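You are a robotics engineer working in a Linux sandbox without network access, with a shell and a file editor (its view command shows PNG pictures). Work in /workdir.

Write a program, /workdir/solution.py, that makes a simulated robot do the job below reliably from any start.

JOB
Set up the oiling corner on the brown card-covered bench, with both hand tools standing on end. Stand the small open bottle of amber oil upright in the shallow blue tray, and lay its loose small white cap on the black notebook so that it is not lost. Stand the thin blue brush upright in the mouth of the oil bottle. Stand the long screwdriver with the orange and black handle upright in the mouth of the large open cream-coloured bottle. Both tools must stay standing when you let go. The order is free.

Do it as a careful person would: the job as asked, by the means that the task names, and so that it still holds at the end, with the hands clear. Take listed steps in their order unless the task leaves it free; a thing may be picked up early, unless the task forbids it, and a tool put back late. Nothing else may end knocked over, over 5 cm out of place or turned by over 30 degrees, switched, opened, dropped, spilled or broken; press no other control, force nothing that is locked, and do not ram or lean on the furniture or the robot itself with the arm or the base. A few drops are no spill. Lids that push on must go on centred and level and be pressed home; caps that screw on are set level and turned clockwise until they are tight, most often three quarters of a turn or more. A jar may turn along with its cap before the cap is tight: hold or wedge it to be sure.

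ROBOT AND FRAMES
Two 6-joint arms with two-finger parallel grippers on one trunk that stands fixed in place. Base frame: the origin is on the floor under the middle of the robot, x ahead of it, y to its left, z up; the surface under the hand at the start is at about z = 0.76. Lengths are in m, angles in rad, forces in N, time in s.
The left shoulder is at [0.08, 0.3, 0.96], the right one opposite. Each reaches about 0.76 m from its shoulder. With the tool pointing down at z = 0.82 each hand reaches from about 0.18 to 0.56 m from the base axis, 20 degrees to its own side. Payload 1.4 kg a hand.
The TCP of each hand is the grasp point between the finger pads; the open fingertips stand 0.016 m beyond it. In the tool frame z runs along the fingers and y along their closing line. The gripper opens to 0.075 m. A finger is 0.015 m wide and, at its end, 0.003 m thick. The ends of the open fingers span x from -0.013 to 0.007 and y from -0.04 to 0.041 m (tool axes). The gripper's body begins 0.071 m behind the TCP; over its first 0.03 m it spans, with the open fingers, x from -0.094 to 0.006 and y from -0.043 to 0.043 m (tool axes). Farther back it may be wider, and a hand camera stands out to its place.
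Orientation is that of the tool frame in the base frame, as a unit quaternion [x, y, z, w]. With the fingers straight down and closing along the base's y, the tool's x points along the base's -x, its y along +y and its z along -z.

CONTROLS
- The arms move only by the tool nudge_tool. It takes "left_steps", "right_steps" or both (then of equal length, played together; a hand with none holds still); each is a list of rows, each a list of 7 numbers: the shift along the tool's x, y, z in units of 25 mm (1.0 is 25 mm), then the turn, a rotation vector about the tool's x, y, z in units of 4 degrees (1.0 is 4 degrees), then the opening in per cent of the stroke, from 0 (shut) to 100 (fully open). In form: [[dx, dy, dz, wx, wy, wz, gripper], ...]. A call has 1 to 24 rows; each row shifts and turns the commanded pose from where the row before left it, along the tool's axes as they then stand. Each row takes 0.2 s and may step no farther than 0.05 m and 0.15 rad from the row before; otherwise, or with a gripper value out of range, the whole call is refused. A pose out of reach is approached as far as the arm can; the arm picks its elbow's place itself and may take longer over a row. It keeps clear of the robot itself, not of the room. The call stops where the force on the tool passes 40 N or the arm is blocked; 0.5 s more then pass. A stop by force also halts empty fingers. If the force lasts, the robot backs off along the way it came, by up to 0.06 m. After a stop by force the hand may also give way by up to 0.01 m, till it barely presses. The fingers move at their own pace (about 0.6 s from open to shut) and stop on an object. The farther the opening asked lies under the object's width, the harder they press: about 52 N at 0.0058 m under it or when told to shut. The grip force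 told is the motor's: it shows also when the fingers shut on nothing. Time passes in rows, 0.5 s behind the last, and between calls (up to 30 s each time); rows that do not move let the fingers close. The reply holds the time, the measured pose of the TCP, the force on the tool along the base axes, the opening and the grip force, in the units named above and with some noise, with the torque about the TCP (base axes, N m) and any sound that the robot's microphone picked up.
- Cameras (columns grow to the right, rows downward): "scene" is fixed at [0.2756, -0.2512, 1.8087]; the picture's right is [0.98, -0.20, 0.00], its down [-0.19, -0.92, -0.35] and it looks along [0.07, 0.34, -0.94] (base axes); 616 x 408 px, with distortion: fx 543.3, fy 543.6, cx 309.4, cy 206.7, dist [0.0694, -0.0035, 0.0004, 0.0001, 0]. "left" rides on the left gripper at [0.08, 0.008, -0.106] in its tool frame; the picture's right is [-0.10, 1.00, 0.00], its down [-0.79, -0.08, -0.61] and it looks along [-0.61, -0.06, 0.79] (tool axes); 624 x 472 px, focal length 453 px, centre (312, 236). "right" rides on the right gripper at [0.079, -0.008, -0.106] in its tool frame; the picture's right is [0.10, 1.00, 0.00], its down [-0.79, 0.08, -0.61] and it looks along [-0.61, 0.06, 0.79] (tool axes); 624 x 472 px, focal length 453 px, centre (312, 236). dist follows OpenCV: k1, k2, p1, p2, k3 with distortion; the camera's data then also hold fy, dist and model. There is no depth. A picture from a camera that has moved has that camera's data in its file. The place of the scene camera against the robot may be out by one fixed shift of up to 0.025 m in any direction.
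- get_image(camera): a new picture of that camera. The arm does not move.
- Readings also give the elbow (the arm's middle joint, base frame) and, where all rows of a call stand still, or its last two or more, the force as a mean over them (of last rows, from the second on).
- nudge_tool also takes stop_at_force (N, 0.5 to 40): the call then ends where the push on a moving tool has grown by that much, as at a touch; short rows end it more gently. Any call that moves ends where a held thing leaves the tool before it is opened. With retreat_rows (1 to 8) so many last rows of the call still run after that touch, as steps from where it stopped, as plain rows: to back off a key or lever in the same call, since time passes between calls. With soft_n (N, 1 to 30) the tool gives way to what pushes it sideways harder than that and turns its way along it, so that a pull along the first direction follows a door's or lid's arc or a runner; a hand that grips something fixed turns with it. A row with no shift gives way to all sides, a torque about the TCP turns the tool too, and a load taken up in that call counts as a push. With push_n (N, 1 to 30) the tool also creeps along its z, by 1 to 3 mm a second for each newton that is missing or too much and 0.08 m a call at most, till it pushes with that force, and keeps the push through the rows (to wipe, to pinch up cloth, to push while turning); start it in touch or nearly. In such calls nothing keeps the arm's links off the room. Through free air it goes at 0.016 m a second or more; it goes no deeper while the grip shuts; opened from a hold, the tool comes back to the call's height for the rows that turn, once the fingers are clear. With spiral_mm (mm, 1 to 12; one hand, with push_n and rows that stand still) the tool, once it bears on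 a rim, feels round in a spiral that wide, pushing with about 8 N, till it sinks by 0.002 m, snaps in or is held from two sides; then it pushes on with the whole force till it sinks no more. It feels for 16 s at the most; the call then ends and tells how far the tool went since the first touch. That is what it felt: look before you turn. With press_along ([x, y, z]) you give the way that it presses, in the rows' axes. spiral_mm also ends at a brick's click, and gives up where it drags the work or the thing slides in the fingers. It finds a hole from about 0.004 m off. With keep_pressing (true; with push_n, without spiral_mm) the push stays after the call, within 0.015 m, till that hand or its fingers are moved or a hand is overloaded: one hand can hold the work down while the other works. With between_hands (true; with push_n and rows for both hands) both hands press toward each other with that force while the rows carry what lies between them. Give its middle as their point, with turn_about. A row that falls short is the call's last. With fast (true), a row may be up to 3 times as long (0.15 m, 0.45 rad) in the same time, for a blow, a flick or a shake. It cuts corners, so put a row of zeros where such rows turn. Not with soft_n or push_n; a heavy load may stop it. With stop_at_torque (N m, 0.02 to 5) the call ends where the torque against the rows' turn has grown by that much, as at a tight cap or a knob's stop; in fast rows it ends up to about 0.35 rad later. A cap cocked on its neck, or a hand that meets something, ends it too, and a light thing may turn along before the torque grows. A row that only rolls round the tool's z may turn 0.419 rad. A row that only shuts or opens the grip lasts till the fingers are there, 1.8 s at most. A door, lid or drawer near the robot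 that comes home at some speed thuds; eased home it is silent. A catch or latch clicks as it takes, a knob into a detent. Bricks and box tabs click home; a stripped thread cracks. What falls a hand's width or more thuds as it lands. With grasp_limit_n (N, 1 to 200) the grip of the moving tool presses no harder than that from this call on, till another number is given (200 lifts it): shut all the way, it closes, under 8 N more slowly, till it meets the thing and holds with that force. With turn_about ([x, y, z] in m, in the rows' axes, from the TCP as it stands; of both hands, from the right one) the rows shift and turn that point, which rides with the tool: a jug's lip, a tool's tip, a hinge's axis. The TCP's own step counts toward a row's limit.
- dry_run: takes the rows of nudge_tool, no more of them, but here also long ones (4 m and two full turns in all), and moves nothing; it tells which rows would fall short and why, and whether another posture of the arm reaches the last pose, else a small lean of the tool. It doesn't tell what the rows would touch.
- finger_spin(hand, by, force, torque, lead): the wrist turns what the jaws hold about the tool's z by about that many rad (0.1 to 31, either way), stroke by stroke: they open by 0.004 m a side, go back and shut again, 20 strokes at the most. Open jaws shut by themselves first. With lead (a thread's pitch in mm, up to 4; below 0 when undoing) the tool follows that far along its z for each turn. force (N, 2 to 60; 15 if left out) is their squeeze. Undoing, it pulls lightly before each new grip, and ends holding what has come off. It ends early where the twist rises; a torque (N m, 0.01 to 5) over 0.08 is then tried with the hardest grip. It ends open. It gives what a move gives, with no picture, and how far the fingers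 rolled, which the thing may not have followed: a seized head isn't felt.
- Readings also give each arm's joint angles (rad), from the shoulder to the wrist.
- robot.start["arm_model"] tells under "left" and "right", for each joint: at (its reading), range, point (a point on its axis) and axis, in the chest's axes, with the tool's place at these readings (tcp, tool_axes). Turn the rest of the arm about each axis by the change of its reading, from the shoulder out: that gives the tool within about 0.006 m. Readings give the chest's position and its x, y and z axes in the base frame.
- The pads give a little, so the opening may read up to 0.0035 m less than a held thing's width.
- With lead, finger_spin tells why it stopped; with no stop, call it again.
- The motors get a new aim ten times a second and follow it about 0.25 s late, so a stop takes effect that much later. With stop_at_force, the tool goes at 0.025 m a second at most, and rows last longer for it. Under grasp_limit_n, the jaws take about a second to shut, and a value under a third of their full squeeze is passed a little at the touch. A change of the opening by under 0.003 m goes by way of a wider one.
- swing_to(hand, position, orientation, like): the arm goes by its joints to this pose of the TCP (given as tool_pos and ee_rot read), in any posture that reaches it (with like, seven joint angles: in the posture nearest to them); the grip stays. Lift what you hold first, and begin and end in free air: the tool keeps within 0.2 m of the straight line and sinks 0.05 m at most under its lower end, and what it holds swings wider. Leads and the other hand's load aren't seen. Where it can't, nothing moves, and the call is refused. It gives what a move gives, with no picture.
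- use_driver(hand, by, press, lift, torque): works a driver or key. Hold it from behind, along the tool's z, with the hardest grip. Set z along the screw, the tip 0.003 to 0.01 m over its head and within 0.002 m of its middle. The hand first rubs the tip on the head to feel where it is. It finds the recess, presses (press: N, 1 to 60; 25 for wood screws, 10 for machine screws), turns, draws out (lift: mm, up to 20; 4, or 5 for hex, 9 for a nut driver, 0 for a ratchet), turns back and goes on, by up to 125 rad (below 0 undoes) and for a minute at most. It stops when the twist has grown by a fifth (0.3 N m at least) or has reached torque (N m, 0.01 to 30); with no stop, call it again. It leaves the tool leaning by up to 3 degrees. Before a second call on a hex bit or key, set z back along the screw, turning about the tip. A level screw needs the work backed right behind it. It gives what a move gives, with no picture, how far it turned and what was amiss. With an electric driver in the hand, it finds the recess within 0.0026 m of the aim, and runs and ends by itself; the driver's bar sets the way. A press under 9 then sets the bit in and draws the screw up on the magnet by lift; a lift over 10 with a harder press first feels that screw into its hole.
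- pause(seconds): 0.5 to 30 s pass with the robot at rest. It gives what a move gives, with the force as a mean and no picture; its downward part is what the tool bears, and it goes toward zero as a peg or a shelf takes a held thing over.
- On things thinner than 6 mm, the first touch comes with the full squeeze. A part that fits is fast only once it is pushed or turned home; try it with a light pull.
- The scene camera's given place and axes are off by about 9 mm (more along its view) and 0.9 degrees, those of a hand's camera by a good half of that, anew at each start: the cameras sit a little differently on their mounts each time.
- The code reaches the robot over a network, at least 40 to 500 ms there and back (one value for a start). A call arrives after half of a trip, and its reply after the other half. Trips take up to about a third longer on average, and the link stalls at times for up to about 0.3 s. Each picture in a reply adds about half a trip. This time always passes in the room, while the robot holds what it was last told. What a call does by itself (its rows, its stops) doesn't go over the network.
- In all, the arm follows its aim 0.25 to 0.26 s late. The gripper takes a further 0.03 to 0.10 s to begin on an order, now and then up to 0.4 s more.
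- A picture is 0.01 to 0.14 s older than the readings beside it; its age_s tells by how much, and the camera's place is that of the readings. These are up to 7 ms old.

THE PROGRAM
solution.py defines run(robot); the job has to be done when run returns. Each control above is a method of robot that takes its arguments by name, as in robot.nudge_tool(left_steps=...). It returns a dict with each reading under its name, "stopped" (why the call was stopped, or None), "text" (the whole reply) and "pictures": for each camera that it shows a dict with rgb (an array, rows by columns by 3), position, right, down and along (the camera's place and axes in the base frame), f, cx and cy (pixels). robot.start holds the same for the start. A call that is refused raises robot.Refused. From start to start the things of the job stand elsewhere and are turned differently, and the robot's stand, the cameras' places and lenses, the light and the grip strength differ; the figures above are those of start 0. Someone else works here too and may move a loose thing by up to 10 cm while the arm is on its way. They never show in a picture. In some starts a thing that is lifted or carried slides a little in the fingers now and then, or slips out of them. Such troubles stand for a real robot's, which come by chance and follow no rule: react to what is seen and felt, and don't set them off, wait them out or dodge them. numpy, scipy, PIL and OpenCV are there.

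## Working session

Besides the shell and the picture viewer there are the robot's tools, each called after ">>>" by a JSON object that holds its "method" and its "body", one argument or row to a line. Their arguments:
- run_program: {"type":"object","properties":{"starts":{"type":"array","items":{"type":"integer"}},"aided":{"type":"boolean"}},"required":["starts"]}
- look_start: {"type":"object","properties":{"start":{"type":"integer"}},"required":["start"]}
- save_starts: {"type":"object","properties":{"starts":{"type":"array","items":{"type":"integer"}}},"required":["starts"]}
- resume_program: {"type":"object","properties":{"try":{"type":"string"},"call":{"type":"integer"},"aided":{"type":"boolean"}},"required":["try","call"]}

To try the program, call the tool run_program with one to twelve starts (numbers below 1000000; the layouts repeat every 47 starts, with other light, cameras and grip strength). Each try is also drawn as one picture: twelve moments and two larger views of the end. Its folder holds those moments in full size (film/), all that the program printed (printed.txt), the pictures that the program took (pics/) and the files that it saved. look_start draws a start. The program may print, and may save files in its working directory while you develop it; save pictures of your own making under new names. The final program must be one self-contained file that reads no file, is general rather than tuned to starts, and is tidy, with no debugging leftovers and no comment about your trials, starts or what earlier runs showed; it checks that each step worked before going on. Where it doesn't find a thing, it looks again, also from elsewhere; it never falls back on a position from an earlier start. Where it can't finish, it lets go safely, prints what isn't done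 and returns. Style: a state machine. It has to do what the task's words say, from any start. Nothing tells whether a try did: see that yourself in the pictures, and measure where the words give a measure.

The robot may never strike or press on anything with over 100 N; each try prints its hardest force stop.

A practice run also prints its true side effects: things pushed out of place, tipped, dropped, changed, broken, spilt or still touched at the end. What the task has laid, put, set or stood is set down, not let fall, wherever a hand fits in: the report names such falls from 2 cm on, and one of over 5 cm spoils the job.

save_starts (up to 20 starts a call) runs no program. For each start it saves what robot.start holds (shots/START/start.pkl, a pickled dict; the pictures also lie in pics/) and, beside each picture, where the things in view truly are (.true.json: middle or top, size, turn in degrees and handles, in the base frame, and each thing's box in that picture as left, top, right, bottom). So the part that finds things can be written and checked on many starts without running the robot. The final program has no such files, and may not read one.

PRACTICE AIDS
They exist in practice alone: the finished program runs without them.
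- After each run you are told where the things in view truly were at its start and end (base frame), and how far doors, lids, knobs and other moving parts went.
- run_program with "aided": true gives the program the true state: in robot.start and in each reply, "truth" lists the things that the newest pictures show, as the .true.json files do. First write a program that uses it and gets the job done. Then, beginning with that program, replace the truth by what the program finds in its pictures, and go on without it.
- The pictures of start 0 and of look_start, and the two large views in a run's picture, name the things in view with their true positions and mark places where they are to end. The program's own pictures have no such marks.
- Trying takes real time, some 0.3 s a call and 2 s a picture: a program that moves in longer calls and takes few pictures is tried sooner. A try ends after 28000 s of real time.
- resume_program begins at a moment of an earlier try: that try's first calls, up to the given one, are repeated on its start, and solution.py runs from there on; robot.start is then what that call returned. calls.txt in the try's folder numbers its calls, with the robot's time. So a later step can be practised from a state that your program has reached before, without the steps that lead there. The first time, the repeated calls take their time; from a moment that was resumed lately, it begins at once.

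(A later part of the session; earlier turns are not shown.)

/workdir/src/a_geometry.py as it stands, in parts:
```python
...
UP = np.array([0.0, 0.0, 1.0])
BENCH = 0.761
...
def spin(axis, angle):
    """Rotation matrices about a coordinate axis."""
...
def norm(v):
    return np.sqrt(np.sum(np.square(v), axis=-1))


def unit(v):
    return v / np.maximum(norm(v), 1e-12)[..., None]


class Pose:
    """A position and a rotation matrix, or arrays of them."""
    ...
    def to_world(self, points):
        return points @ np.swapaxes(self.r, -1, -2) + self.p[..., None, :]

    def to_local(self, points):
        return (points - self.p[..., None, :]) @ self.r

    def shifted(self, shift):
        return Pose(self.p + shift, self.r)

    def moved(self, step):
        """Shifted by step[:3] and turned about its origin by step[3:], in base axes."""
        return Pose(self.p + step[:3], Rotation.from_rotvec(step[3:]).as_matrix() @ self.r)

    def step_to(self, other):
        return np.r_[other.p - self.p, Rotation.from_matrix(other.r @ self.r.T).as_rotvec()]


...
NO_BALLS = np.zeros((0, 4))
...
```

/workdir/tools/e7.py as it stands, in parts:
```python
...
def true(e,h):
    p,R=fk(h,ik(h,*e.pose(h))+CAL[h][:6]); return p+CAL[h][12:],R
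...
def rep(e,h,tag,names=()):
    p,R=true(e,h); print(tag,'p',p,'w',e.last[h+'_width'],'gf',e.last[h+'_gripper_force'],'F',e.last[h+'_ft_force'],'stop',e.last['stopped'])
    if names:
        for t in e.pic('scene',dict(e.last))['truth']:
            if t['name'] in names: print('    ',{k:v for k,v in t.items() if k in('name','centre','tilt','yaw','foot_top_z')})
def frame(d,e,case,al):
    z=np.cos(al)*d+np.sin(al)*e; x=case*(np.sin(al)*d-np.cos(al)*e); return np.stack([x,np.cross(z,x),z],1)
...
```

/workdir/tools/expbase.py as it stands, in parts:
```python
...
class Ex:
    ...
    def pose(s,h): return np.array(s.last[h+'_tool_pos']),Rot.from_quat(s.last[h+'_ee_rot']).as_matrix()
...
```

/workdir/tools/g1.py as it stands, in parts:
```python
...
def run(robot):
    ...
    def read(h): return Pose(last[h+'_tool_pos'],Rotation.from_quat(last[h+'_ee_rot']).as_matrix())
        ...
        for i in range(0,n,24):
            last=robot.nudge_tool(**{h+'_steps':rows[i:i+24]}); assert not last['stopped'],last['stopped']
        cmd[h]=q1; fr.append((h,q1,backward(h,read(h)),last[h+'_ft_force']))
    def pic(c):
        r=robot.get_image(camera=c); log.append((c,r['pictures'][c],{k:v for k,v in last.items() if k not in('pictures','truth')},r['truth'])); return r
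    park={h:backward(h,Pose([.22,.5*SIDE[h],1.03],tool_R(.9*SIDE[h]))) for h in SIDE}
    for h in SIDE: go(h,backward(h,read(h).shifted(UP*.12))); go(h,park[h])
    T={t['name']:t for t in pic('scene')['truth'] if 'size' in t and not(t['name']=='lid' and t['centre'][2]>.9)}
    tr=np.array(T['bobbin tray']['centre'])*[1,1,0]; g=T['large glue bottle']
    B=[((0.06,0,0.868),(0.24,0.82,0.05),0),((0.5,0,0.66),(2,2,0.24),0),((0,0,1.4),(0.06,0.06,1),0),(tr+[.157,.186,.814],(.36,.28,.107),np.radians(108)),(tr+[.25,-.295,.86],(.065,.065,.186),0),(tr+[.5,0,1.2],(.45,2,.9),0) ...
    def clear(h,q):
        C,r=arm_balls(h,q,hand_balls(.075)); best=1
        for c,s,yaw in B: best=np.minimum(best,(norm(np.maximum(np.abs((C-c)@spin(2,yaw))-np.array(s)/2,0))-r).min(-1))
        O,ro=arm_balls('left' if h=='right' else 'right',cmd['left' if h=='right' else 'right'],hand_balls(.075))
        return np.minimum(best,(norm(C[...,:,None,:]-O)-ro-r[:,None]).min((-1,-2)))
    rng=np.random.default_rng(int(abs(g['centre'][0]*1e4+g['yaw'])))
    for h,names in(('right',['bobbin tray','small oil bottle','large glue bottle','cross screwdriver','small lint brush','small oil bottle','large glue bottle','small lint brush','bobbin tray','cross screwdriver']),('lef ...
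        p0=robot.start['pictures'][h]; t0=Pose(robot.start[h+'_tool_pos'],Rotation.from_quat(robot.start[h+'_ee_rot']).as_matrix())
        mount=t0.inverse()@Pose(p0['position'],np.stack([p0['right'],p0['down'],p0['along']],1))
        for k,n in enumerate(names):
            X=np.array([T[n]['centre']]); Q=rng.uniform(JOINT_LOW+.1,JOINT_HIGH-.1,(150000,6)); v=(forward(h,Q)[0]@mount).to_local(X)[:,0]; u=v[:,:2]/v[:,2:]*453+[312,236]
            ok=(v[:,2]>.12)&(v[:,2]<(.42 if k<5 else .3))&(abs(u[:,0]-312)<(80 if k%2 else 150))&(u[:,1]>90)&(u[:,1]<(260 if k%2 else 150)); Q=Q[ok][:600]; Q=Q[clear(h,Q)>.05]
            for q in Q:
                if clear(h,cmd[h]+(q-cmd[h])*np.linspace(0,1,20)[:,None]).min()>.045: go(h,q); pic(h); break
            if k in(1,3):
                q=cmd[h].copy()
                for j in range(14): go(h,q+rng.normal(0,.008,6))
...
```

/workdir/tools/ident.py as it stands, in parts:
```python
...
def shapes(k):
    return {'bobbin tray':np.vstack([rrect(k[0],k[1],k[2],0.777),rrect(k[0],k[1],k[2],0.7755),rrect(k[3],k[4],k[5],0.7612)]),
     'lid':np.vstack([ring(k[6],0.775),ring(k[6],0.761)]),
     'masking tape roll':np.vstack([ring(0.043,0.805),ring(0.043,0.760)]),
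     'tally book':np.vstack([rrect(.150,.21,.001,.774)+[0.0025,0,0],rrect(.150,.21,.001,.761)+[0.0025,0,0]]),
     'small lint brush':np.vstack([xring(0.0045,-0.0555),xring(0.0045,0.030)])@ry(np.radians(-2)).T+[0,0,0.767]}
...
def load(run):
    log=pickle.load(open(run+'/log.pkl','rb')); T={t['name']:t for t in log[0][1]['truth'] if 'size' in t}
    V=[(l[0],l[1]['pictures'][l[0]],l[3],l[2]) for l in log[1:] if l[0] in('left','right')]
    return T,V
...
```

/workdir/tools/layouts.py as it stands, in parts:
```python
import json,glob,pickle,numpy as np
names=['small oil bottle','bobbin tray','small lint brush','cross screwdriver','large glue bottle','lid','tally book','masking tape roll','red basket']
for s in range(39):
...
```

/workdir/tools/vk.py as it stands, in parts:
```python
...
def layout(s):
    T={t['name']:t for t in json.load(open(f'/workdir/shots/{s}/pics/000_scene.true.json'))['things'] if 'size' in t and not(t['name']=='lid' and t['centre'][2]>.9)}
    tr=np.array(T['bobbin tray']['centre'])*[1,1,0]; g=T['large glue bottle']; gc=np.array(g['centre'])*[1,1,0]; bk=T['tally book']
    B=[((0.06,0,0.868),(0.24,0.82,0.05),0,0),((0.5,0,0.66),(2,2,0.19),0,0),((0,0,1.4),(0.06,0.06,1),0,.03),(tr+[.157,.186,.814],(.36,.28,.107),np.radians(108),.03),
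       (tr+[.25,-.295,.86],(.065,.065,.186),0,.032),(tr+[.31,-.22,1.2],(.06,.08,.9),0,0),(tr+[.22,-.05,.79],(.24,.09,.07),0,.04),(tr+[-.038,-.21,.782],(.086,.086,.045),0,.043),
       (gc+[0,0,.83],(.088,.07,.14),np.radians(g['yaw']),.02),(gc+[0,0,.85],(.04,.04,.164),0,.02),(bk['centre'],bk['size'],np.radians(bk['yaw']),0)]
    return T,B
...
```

View /workdir/viz/a.png

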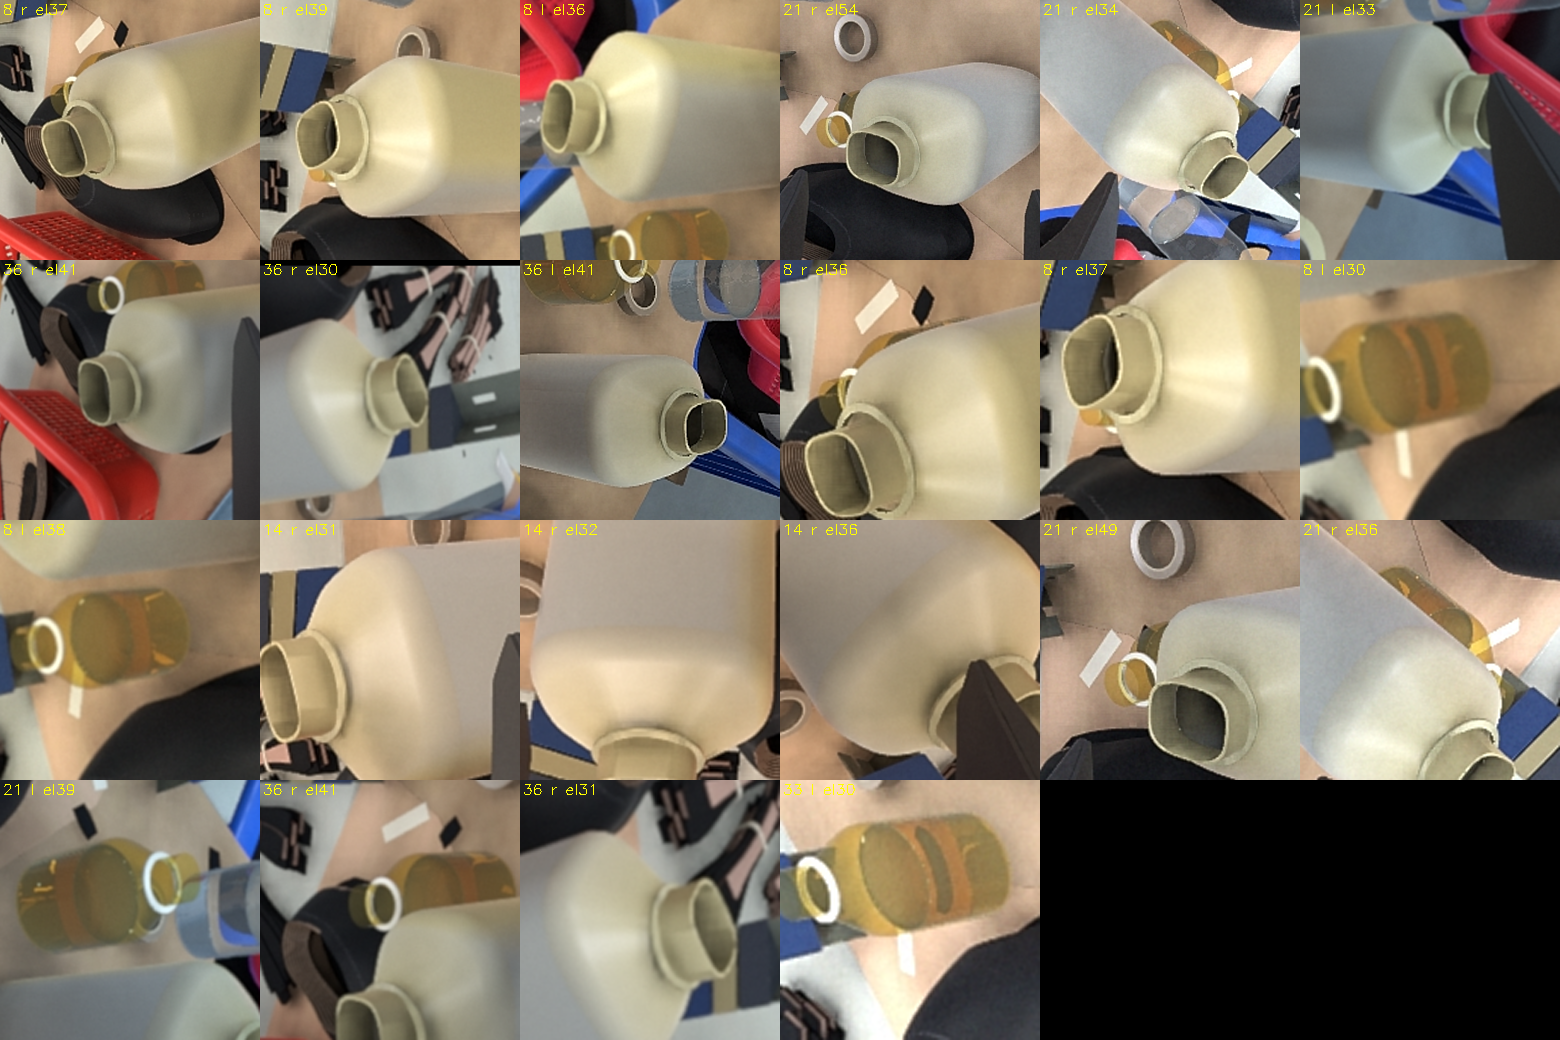

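```bash
cd /workdir; cat > src/b_shapes.py <<'E'

# ------------------------------------------------------------------ things

def rounded(length, width, corner, z):
    """Points round a level rectangle with rounded corners."""
    angle = (np.arange(4)[:, None] + np.linspace(0, 1, 9)).ravel() * np.pi / 2
    middles = np.repeat([[1, 1], [-1, 1], [-1, -1], [1, -1]], 9, 0) * [length / 2 - corner, width / 2 - corner]
    return np.c_[middles + corner * np.c_[np.cos(angle), np.sin(angle)], np.full(36, z)]


def disc(diameter, z):
    return rounded(diameter, diameter, diameter / 2, z)


def rod(*rings):
    """Points round a body along x, given as (x, diameter) pairs."""
    return np.vstack([disc(diameter, x)[:, [2, 0, 1]] for x, diameter in rings])


class Kind:
    """How a thing looks and how much room it takes, in its own frame.

    outlines: (points, tone, samples): the convex hull of the points shows as a patch of that tone.
    grain: the width of the finest detail that is matched.
    period: the turn after which it looks the same (0 if it is round).
    hollow: how far the first outline's tone may lie from that outline's middle.
    blocks: (length, width, corner, top) of upright prisms; balls: x, y, z, radius.
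    rest: the height of its origin when it is on the bench.
    """

    def __init__(self, label, outlines, grain, period=0.0, hollow=0.0, blocks=(), balls=NO_BALLS, rest=BENCH):
        self.label, self.outlines, self.grain, self.period, self.hollow = label, outlines, grain, period, hollow
        self.blocks, self.balls, self.rest = blocks, np.array(balls), rest
        self.points = np.vstack([outline[0] for outline in outlines])
        self.radius = norm(self.points[:, :2]).max()


TRAY_FLOOR, NOTEBOOK_TOP, OIL_MOUTH, GLUE_MOUTH = 0.004, 0.013, 0.097, 0.171
BRUSH_TIP, DRIVER_TIP = 0.0555, 0.102
GLUE_BODY = np.vstack([rounded(0.088, 0.07, 0.02, 0.006), rounded(0.088, 0.07, 0.02, 0.128), disc(0.036, 0.152)])
OIL_BODY = np.vstack([disc(0.046, 0.0), disc(0.052, 0.004), disc(0.052, 0.062), disc(0.028, 0.082)])

KINDS = {
    "tray": Kind("blue tray", [(np.vstack([rounded(0.11, 0.075, 0.0088, 0.016), rounded(0.11, 0.075, 0.0088, 0.0145),
                                           rounded(0.104, 0.068, 0.004, 0.0)]), "slate", 60)],
                 0.004, np.pi, 0.03, [(0.11, 0.075, 0.008, 0.016)]),
    "notebook": Kind("notebook", [(np.vstack([rounded(0.153, 0.21, 0.002, z) for z in (0.0, 0.013)]), "black", 48),
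                                  (rounded(0.115, 0.17, 0.002, 0.013), "all black", 24)],
                     0.007, np.pi, 0.02, [(0.155, 0.21, 0.002, NOTEBOOK_TOP)]),
    "cap": Kind("white cap", [(np.vstack([disc(0.027, 0.014), disc(0.028, 0.012), disc(0.028, 0.0)]), "white", 32),
                              (disc(0.014, 0.014), "all white", 10)],
                0.0025, blocks=[(0.028, 0.028, 0.014, 0.014)], balls=[[0, 0, 0.007, 0.014]]),
    "oil": Kind("oil bottle", [(disc(0.028, 0.083), "bright", 32), (OIL_BODY, "amber", 48)],
                0.0018, 0.0, 0.014, [(0.052, 0.052, 0.026, 0.07), (0.028, 0.028, 0.014, OIL_MOUTH)],
                [[0, 0, 0.024, 0.029], [0, 0, 0.05, 0.029], [0, 0, 0.082, 0.016]]),
    "glue": Kind("cream bottle", [(rounded(0.031, 0.024, 0.009, GLUE_MOUTH), "darker", 40), (GLUE_BODY, "cream", 48)],
                 0.002, np.pi, 0.0, [(0.088, 0.07, 0.02, 0.138), (0.062, 0.054, 0.025, 0.148),
                                     (0.039, 0.039, 0.0195, GLUE_MOUTH)],
                 [[x, 0, z, 0.041] for x in (-0.009, 0.009) for z in (0.036, 0.07, 0.105)] + [[0, 0, 0.15, 0.022]]),
    "brush": Kind("blue brush", [(rod((-0.0555, 0.009), (0.03, 0.009)), "blue", 64)],
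                  0.002, 2 * np.pi, balls=[[x, 0, 0, 0.0055] for x in np.linspace(-0.051, 0.051, 10)], rest=0.766),
    "screwdriver": Kind("screwdriver", [(rod((-0.025, 0.025), (-0.003, 0.025), (0.001, 0.02)), "orange", 28),
                                        (rod((-0.102, 0.02), (-0.097, 0.029), (-0.085, 0.032)), "orange", 20),
                                        (rod((-0.08, 0.032), (-0.055, 0.032), (-0.028, 0.024)), "black", 32),
                                        (rod((0.004, 0.0055), (0.1, 0.0055)), "other", 24)],
                        0.0025, 2 * np.pi, rest=0.776,
                        balls=[[x, 0, 0, 0.017] for x in np.linspace(-0.086, -0.012, 6)]
                        + [[x, 0, 0, 0.005] for x in np.linspace(0.012, 0.098, 8)]),
    "tape": Kind("tape roll", [(disc(0.086, 0.044), "cream", 32), (disc(0.052, 0.044), "darker", 24)],
                 0.004, 0.0, 0.036, [(0.086, 0.086, 0.043, 0.044)]),
    "basket": Kind("basket", [(rounded(0.36, 0.28, 0.045, 0.104), "red", 48)],
                   0.009, np.pi, 0.14, [(0.36, 0.28, 0.04, 0.107)]),
    "shoe": Kind("shoe", [(rounded(0.22, 0.085, 0.042, 0.025), "black", 40),
                          (rounded(0.17, 0.04, 0.02, 0.04), "all black", 16)],
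                 0.009, np.pi, 0.02, [(0.24, 0.095, 0.045, 0.07)]),
    "water": Kind("water bottle", [(np.vstack([disc(0.033, 0.192), disc(0.033, 0.178)]), "brighter", 24),
                                   (disc(0.022, 0.192), "all bright", 16)],
                  0.003, blocks=[(0.066, 0.066, 0.033, 0.17), (0.04, 0.04, 0.02, 0.192)]),
}

E
cat > src/c_vision.py <<'E'

# ------------------------------------------------------------------ vision

def ramp(value, low, high):
    """0 at low, 1 at high."""
    return np.clip((value - low) / (high - low), 0, 1)


class View:
    """One picture, freed of distortion, with maps of how far each pixel has each tone."""

    def __init__(self, picture, camera, card, covered=()):
        self.camera = camera
        self.focal = picture["f"]
        self.lens = np.array([[picture["f"], 0, picture["cx"] - 0.5],
                              [0, picture.get("fy", picture["f"]), picture["cy"] - 0.5], [0, 0, 1]])
        image = np.asarray(picture["rgb"], np.float32)
        self.open = np.ones(image.shape[:2], np.float32)
        if "dist" in picture:
            dist = np.array(picture["dist"], float)
            image, self.open = cv2.undistort(image, self.lens, dist), cv2.undistort(self.open, self.lens, dist)
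        for points in covered:
            ahead = points[camera.to_local(points)[:, 2] > 0.01]
            if len(ahead) > 2:
                cv2.fillConvexPoly(self.open, cv2.convexHull(self.project(ahead).round().astype(np.int32)), 0)
        self.open = cv2.erode((self.open > 0.99).astype(np.float32), np.ones((5, 5)), borderValue=0)
        self.image = cv2.GaussianBlur(image, (0, 0), 0.7)
        self.log = np.log(self.image + 10)
        self.card = self.card_colour(card)
        self.tones = self.tone_maps()

    def project(self, points, camera=None):
        local = (camera or self.camera).to_local(points) @ self.lens.T
        return local[..., :2] / np.maximum(local[..., 2:], 1e-3)

    @staticmethod
    def sample(image, pixels):
        flat = np.clip(pixels, -9, 9999).astype(np.float32).reshape(-1, pixels.shape[-2], 2)
        values = cv2.remap(image, flat, None, cv2.INTER_LINEAR, borderMode=cv2.BORDER_REPLICATE)
        return values.reshape(pixels.shape[:-1] + image.shape[2:])

    def card_colour(self, earlier):
        """The bench card's colour here, against which all tones are judged."""
        x, y = np.meshgrid(np.arange(0.2, 0.7, 0.005), np.arange(-0.35, 0.3, 0.005))
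        pixels = self.project(np.c_[x.ravel(), y.ravel(), np.full(x.size, BENCH)])
        colours = self.sample(self.log, pixels)[self.sample(self.open, pixels) > 0.5]
        red, green, blue = colours.T
        warm = colours[(red - green > 0.04) & (red - green < 0.45) & (green - blue > 0.04) & (green - blue < 0.5)
                       & (green > np.log(55))]
        if len(warm) < 150:
            return np.log([185.0, 155.0, 125.0]) if earlier is None else earlier
        colour = np.median(warm, 0)
        return colour if earlier is None else (colour + earlier + (colour - earlier).mean()) / 2

    def tone_maps(self):
        red, green, blue = np.moveaxis(self.log - self.card.astype(np.float32), -1, 0)
        light, a, b = (red + green + blue) / 3, green - red, blue - green
        return {
            "slate": ramp(a + b, 0.2, 0.55) * ramp(light, -0.9, -0.6) * ramp(a + b, 1.5, 1.2),
            "blue": ramp(a + b, 0.3, 0.95) * ramp(light, -1.1, -0.8),
            "black": ramp(light, -0.3, -0.65) * ramp(a, -0.3, -0.1),
            "white": np.maximum(ramp(a + b, 0.12, 0.27) * ramp(light, -0.3, -0.05), ramp(light, 0.2, 0.4)),
            "bright": ramp(light, -0.15, 0.25) * ramp(a + b, -0.15, 0.1),
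            "cream": ramp(a, 0.04, 0.13) * ramp(light, -0.7, -0.4) * ramp(a + b, 0.65, 0.45),
            "amber": ramp(b, -0.08, -0.3) * ramp(a, -0.35, -0.2),
            "orange": ramp(a + b, -0.15, -0.45) * ramp(a, -0.08, -0.2) * ramp(a, -0.8, -0.6),
            "red": ramp(a, -0.4, -0.8),
            "darker": -light / 0.3,
            "brighter": light / 0.3,
        }

    def contrast(self, tone, inner, outer):
        """Up to 1 where the tone holds at the inner pixel and not at the outer one."""
        if tone.startswith("all "):
            step = self.sample(self.tones[tone[4:]], inner)
        elif tone == "other":
            step = norm(self.sample(self.log, inner) - self.sample(self.log, outer)) / 0.4
        else:
            step = self.sample(self.tones[tone], inner) - self.sample(self.tones[tone], outer)
        return np.clip(step, -0.5, 1)

    def contour(self, points, pose, count):
        """Points along the outline of a convex body, in its own frame, and their outward normals in the picture."""
        placed = pose.to_world(points)
        pixels, depth = self.project(placed), np.maximum(self.camera.to_local(placed)[:, 2], 1e-3)
        first = cv2.convexHull(pixels.astype(np.float32), returnPoints=False)[:, 0]
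        second = np.roll(first, -1)
        sides = pixels[second] - pixels[first]
        ends = np.r_[0, np.cumsum(norm(sides) + 1e-9)]
        places = (np.arange(count) + 0.5) / count * ends[-1]
        k = np.searchsorted(ends, places) - 1
        first, second, t = first[k], second[k], (places - ends[k]) / np.diff(ends)[k]
        t = (t * depth[first] / (t * depth[first] + (1 - t) * depth[second]))[:, None]
        return points[first] * (1 - t) + points[second] * t, unit(sides[k, ::-1] * [1, -1])

    def pixel_size(self, point):
        return max(self.camera.to_local(point[None])[0, 2], 0.02) / self.focal

    def scores(self, kind, pose, shifts):
        """How well a thing matches the picture at each shift of a pose, from about 0 to 1."""
        grain = max(kind.grain, 1.3 * self.pixel_size(pose.p))
        moves = (shifts @ self.camera.r @ self.lens.T).astype(np.float32)[:, None]
        total = seen = 0
        for points, tone, count in kind.outlines:
            edge, normals = self.contour(points, pose, count // 2)
            local = self.camera.to_local(pose.to_world(edge))
            across = np.c_[normals, np.zeros(len(edge))] * grain
            inner, outer = (((local + side * across) @ self.lens.T).astype(np.float32) + moves for side in (-1, 1))
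            inner, outer = (p[..., :2] / np.maximum(p[..., 2:], 1e-3) for p in (inner, outer))
            shown = self.sample(self.open, outer) * self.sample(self.open, inner)
            total, seen = total + (self.contrast(tone, inner, outer) * shown).sum(1), seen + shown.sum(1)
        return total / np.maximum(seen, 0.7 * sum(outline[2] // 2 for outline in kind.outlines))

    def search(self, kind, pose, reach, swing, axes=np.eye(3), allowed=None):
        """The best match within reach along the first two axes and within swing about the third: (score, pose)."""
        step = max(kind.grain, 1.3 * self.pixel_size(pose.p))
        a, b = np.meshgrid(*(np.arange(-(r // step), r // step + 1) * step for r in np.broadcast_to(reach, 2)))
        shifts = np.c_[a.ravel(), b.ravel()] @ axes[:, :2].T
        middle = kind.outlines[0][0].mean(0)
        if len(shifts) > 400:
            size = 2 * int((kind.hollow + norm(middle[:2]) + step) / self.pixel_size(pose.p)) + 1
            tone = kind.outlines[0][1]
            near = cv2.dilate(self.tones[tone] * self.open, np.ones((size, size)))
            pixels = self.project(pose.to_world(middle[None] * UP) + shifts)
            chunks = np.array_split(pixels, len(pixels) // 20000 + 1)
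            shifts = shifts[np.concatenate([self.sample(near, chunk) for chunk in chunks]) > 0.4]
        if allowed is not None:
            shifts = shifts[allowed(pose.p + shifts)]
        turn = 1.6 * step / kind.radius
        steps = min(swing, kind.period / 2) // turn
        best = (0.0, pose)
        for chunk in np.array_split(shifts, len(shifts) // 20000 + 1) if len(shifts) else []:
            for angle in np.arange(-steps, steps + 1) * turn:
                turned = pose.moved(np.r_[0, 0, 0, axes[:, 2] * angle])
                scores = self.scores(kind, turned, chunk)
                if scores.max() > best[0]:
                    best = (float(scores.max()), turned.shifted(chunk[scores.argmax()]))
        return best

E
cat > tools/dev.py <<'E'
import glob,pickle,json,time,sys
def src(upto='z'): return ''.join(open(f).read() for f in sorted(glob.glob('/workdir/src/*.py')) if f.split('/')[-1][0]<=upto)
exec(compile(src(),'/workdir/src/all','exec'))
np.set_printoptions(precision=3,suppress=True,linewidth=200)
NAMES={'bobbin tray':'tray','tally book':'notebook','lid':'cap','small oil bottle':'oil','large glue bottle':'glue','small lint brush':'brush','cross screwdriver':'screwdriver','masking tape roll':'tape','red basket':'basket'}
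def truth_poses(things):
    T={}
    for t in things:
        n=NAMES.get(t['name'])
        if n and 'size' in t and not(n=='cap' and t['centre'][2]>.9): T[n]=Pose([*t['centre'][:2],t['centre'][2] if n in('brush','screwdriver') else t['foot_top_z'][0] if t['foot_top_z'][0]>.763 else BENCH],spin(2,np.radians(t['yaw'])))
    if 'tray' in T:
        p=T['tray'].p
        for n,o,y in(('tape',(-.038,-.21),0),('basket',(.157,.186),108),('shoe',(.215,-.05),10),('water',(.242,-.283),0)): T.setdefault(n,Pose(p+[*o,0],spin(2,np.radians(y))))
    return T
def shot(s): return pickle.load(open(f'/workdir/shots/{s}/start.pkl','rb')),truth_poses(json.load(open(f'/workdir/shots/{s}/pics/000_scene.true.json'))['things'])
def cam_of(p): u,_,v=np.linalg.svd(np.stack([p['right'],p['down'],p['along']],1)); return Pose(p['position'],u@v)
def grid(ims,cols=3):
    h=max(i.shape[0] for i in ims); w=max(i.shape[1] for i in ims); W=np.zeros((h*((len(ims)+cols-1)//cols),w*cols,3),np.uint8)
    for k,i in enumerate(ims): W[h*(k//cols):h*(k//cols)+i.shape[0],w*(k%cols):w*(k%cols)+i.shape[1]]=i
    return W
def overlay(v,poses,z=1,col=(0,255,0),im=None,cam=None):
    if im is None: im=cv2.resize(np.clip(v.image*(.6+.4*v.open[...,None]),0,255).astype(np.uint8)[...,::-1],None,fx=z,fy=z,interpolation=cv2.INTER_CUBIC)
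    for n,P in poses.items():
        for pts,tone,c in KINDS[n].outlines:
            if tone.startswith('all') or (cam or v.camera).to_local(P.to_world(pts))[:,2].min()<.02: continue
            u=(v.project(P.to_world(pts),cam)+.5)*z-.5; cv2.polylines(im,[np.round(cv2.convexHull(u.astype(np.float32))*16).astype(np.int32)],True,col,1,cv2.LINE_AA,4)
    return im
def crop(v,poses,n,size=260,span=None,cam=None):
    P=poses[n]; c=P.to_world(KINDS[n].points).mean(0); u=v.project(c[None],cam)[0]; k=int((span or max(norm(KINDS[n].points-KINDS[n].points.mean(0)).max()*1.15,.03))/v.pixel_size(c)); z=size/(2*k)
    im=np.pad(overlay(v,poses,z,cam=cam),((size,size),(size,size),(0,0))); x,y=np.clip((u*z).astype(int)+size//2,0,[im.shape[1]-size,im.shape[0]-size]); return im[y:y+size,x:x+size].copy()
def label(im,t): cv2.putText(im,t,(2,14),0,.45,(0,255,255)); return im
E
cat > tools/t_scene.py <<'E'
exec(open('/workdir/tools/dev.py').read())
names=sys.argv[1].split(',') if len(sys.argv)>1 else list(KINDS); tm={n:0 for n in names}; R={n:[] for n in names}; bad=[]
for s in range(39):
    d,T=shot(s); p=d['pictures']['scene']; v=View(p,cam_of(p),None); off=v.search(KINDS['tray'],T['tray'],.06,.1)[1].p-T['tray'].p
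    for n in names:
        t=time.time(); k=KINDS[n]; sc,P=v.search(k,Pose([.5,0,k.rest]),(.35,.45),np.pi); tm[n]+=time.time()-t
        sc,P=v.search(k,P,.008,.1); e=P.p-T[n].p-off; ok=norm(e[:2])<(.035 if n in('basket','shoe','water') else .022)
        dy=abs((P.step_to(T[n])[5]+k.period/2)%k.period-k.period/2) if k.period else 0
        s2=v.search(k,Pose([.5,0,k.rest]),(.35,.45),np.pi,allowed=lambda X:norm((X-T[n].p-off)[:,:2])>max(.04,k.radius*.8))[0] if s%3==0 else np.nan
        R[n].append((sc,ok,s2,dy))
        if not ok or dy>.4: bad.append(label(crop(v,{n:P},n,200,.12),'%d %s %.2f found'%(s,n,sc))); bad.append(label(crop(v,{n:T[n].shifted(off)},n,200,.12),'true %.2f'%v.search(k,T[n].shifted(off),.015,.1)[0]))
for n in names:
    r=np.array(R[n],float); ok=r[:,1]>0
    print('%-12s %.2fs ok %d'%(n,tm[n]/39,ok.sum()),'scores',np.percentile(r[ok,0],[0,10,50,100]),'false',np.nanpercentile(r[:,2],[50,100]),'wrong',[(int(i),round(float(r[i,0]),2)) for i in np.where(~ok)[0]],'yaw bad',np.where(ok&(r[:,3]>.4))[0])
if bad: cv2.imwrite('/workdir/viz/a.png',grid(bad[:40],8))
E
time python tools/t_scene.py
```

```text
tray         0.83s ok 39 scores [0.778 0.797 0.864 0.956] false [0.34  0.381] wrong [] yaw bad []
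notebook     0.67s ok 37 scores [0.656 0.738 0.876 0.993] false [0.62  0.674] wrong [(26, 0.65), (27, 0.59)] yaw bad []
cap          0.02s ok 39 scores [0.754 0.799 0.88  0.985] false [0.602 0.73 ] wrong [] yaw bad []
oil          0.08s ok 36 scores [0.229 0.278 0.347 0.493] false [0.205 0.236] wrong [(12, 0.23), (13, 0.22), (16, 0.24)] yaw bad []
glue         2.77s ok 39 scores [0.562 0.618 0.678 0.8  ] false [0.489 0.576] wrong [] yaw bad []
brush        0.58s ok 19 scores [0.59  0.6   0.767 0.877] false [0.554 0.637] wrong [(3, 0.59), (4, 0.8), (5, 0.8), (6, 0.8), (7, 0.77), (9, 0.66), (10, 0.71), (11, 0.58), (12, 0.71), (13, 0.66), (14, 0.76), (15, 0.72), (17, 0.62), (18, 0.78), (20, 0.85), (23, 0.79), (25, 0.59), (26, 0.79), (28, 0.78), (36, 0.84)] yaw bad [ 0 19 33]
screwdriver  3.63s ok 39 scores [0.464 0.539 0.6   0.751] false [0.398 0.511] wrong [] yaw bad []
tape         0.05s ok 34 scores [0.428 0.517 0.695 0.828] false [0.444 0.505] wrong [(18, 0.46), (19, 0.47), (22, 0.44), (35, 0.47), (38, 0.46)] yaw bad []
basket       0.30s ok 39 scores [0.447 0.689 0.877 1.   ] false [0.289 0.416] wrong [] yaw bad []
shoe         0.21s ok 23 scores [0.717 0.742 0.836 0.875] false [0.688 0.722] wrong [(0, 0.73), (2, 0.83), (4, 0.78), (6, 0.74), (7, 0.77), (9, 0.7), (20, 0.84), (23, 0.85), (24, 0.7), (27, 0.77), (28, 0.79), (31, 0.8), (32, 0.72), (33, 0.78), (36, 0.67), (37, 0.82)] yaw bad []
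water        0.02s ok 36 scores [0.835 0.945 0.981 1.   ] false [0.835 0.869] wrong [(9, 0.73), (17, 0.76), (23, 0.78)] yaw bad []
real	7m56.593s
user	9m2.202s
sys	0m22.662s
```

View /workdir/viz/a.png

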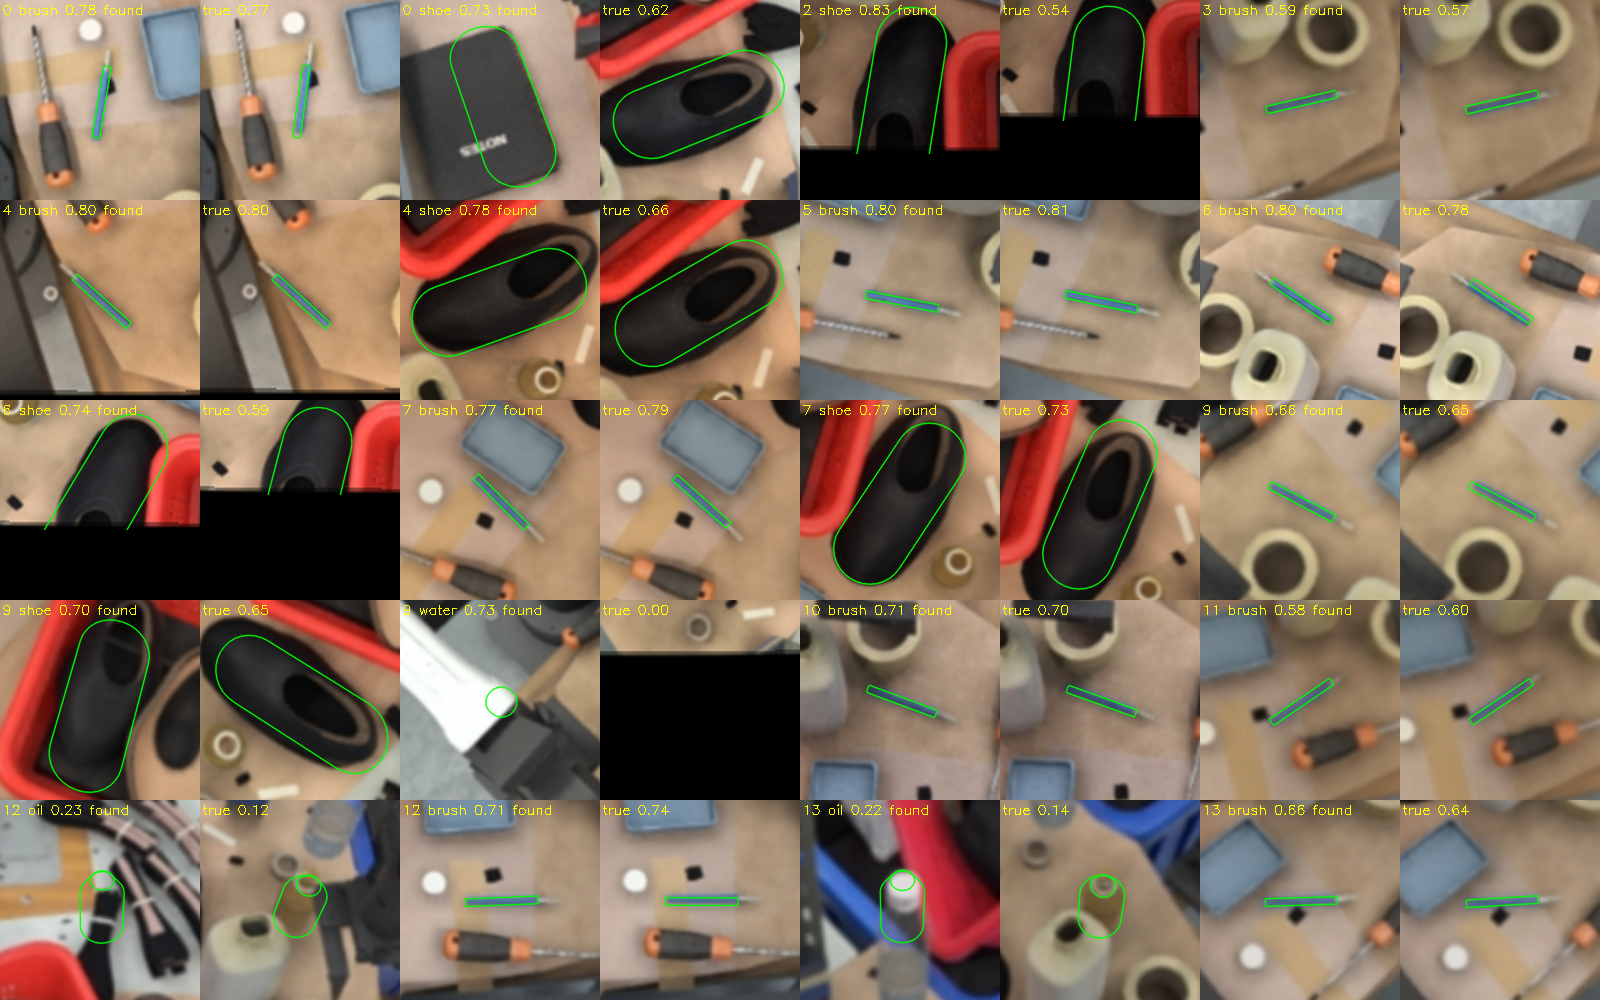

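```bash
cd /workdir; cat > /tmp/t.py <<'E'
exec(open('/workdir/tools/dev.py').read())
S={}; ims=[]
def add(n,v,X):
    c=np.median(v.sample(v.log,v.project(np.atleast_2d(X))),0)-v.card; S.setdefault(n,[]).append([c.mean(),c[1]-c[0],c[2]-c[1]])
for s in range(39):
    d,T=shot(s); p=d['pictures']['scene']; v=View(p,cam_of(p),None); off=v.search(KINDS['tray'],T['tray'],.06,.1)[1].p-T['tray'].p
    F={n:v.search(KINDS[n],T[n].shifted(off),.012,.05)[1] for n in('tray','cap','oil','glue','brush','screwdriver','notebook','tape','water')}
    S.setdefault('cardabs',[]).append([v.card.mean(),v.card[1]-v.card[0],v.card[2]-v.card[1]])
    for n,t,X in(('tray','tray',disc(.04,.004)),('cap','cap',disc(.01,.014)),('oil body','oil',disc(.04,.04)),('oil ring','oil',disc(.025,.083)),('oil out','oil',disc(.075,.03)),('glue shoulder','glue',disc(.06,.14)),('glue mouth','glue',disc(.01,.171)),('brush','brush',rod((-.04,.001),(0,.001))),('ferrule','brush',rod((.036,.001),(.04,.001))),('bristle','brush',rod((.048,.001),(.052,.001))),('collar','screwdriver',rod((-.012,.008))),('grip','screwdriver',rod((-.06,.01))),('notebook','notebook',disc(.12,.013)),('tape','tape',disc(.07,.044)),('tape hole','tape',disc(.03,.044)),('water','water',disc(.01,.192))): add(n,v,F[t].to_world(X))
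    if s%2==0: ims.append(crop(v,{'oil':F['oil']},'oil',150,.06)); ims.append(crop(v,{'glue':F['glue']},'glue',150,.09))
for n,x in S.items(): print('%-14s'%n,*[k+str(np.percentile(np.array(x)[:,i],[0,10,50,90,100]).round(2)) for i,k in enumerate('lab')])
cv2.imwrite('/workdir/viz/a.png',grid(ims,10))
E
python /tmp/t.py
```

```text
cardabs        l[4.78 4.87 4.99 5.12 5.23] a[-0.26 -0.22 -0.16 -0.15 -0.11] b[-0.27 -0.22 -0.18 -0.15 -0.12]
tray           l[-0.02  0.01  0.05  0.09  0.14] a[0.28 0.29 0.31 0.33 0.35] b[0.25 0.26 0.28 0.3  0.3 ]
cap            l[0.34 0.45 0.5  0.58 0.63] a[0.13 0.14 0.15 0.2  0.25] b[0.09 0.1  0.13 0.17 0.21]
oil body       l[-0.52 -0.47 -0.39 -0.22 -0.09] a[-0.06 -0.05 -0.03  0.02  0.05] b[-0.28 -0.26 -0.23 -0.18 -0.1 ]
oil ring       l[-0.12  0.01  0.15  0.22  0.26] a[0.04 0.06 0.08 0.11 0.13] b[-0.09 -0.06 -0.01  0.04  0.05]
oil out        l[-0.21 -0.17 -0.07  0.04  0.06] a[-0.03 -0.01  0.01  0.04  0.06] b[-0.09 -0.06 -0.04 -0.02 -0.01]
glue shoulder  l[0.02 0.09 0.17 0.24 0.28] a[0.07 0.1  0.12 0.14 0.15] b[-0.03 -0.01  0.    0.03  0.04]
glue mouth     l[-1.83 -1.57 -1.33 -1.11 -0.95] a[0.08 0.1  0.13 0.16 0.18] b[-0.12 -0.06  0.01  0.08  0.14]
brush          l[-0.44 -0.27 -0.17 -0.08 -0.06] a[0.33 0.35 0.46 0.52 0.55] b[0.39 0.41 0.47 0.5  0.52]
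ferrule        l[-0.27 -0.09  0.09  0.25  0.32] a[0.07 0.08 0.12 0.14 0.15] b[0.02 0.06 0.1  0.14 0.15]
bristle        l[-0.35 -0.11  0.09  0.19  0.26] a[0.04 0.06 0.08 0.11 0.12] b[-0.01  0.02  0.05  0.08  0.11]
collar         l[-0.04  0.    0.07  0.16  0.18] a[-0.29 -0.27 -0.24 -0.17 -0.12] b[-0.2  -0.19 -0.16 -0.1  -0.08]
grip           l[-0.73 -0.66 -0.56 -0.49 -0.46] a[0.1  0.11 0.13 0.15 0.17] b[0.1  0.11 0.13 0.14 0.15]
notebook       l[-0.83 -0.79 -0.69 -0.59 -0.46] a[0.13 0.13 0.14 0.15 0.17] b[0.12 0.14 0.16 0.17 0.18]
tape           l[-0.69 -0.09  0.18  0.28  0.3 ] a[0.06 0.08 0.1  0.11 0.16] b[-0.07 -0.06 -0.04 -0.01  0.16]
tape hole      l[-1.21 -1.   -0.86 -0.66 -0.61] a[-0.03 -0.01  0.02  0.13  0.17] b[-0.04 -0.03 -0.    0.13  0.17]
water          l[-2.73  0.41  0.56  0.62  0.71] a[0.12 0.14 0.16 0.2  0.26] b[0.13 0.15 0.17 0.21 0.25]
```

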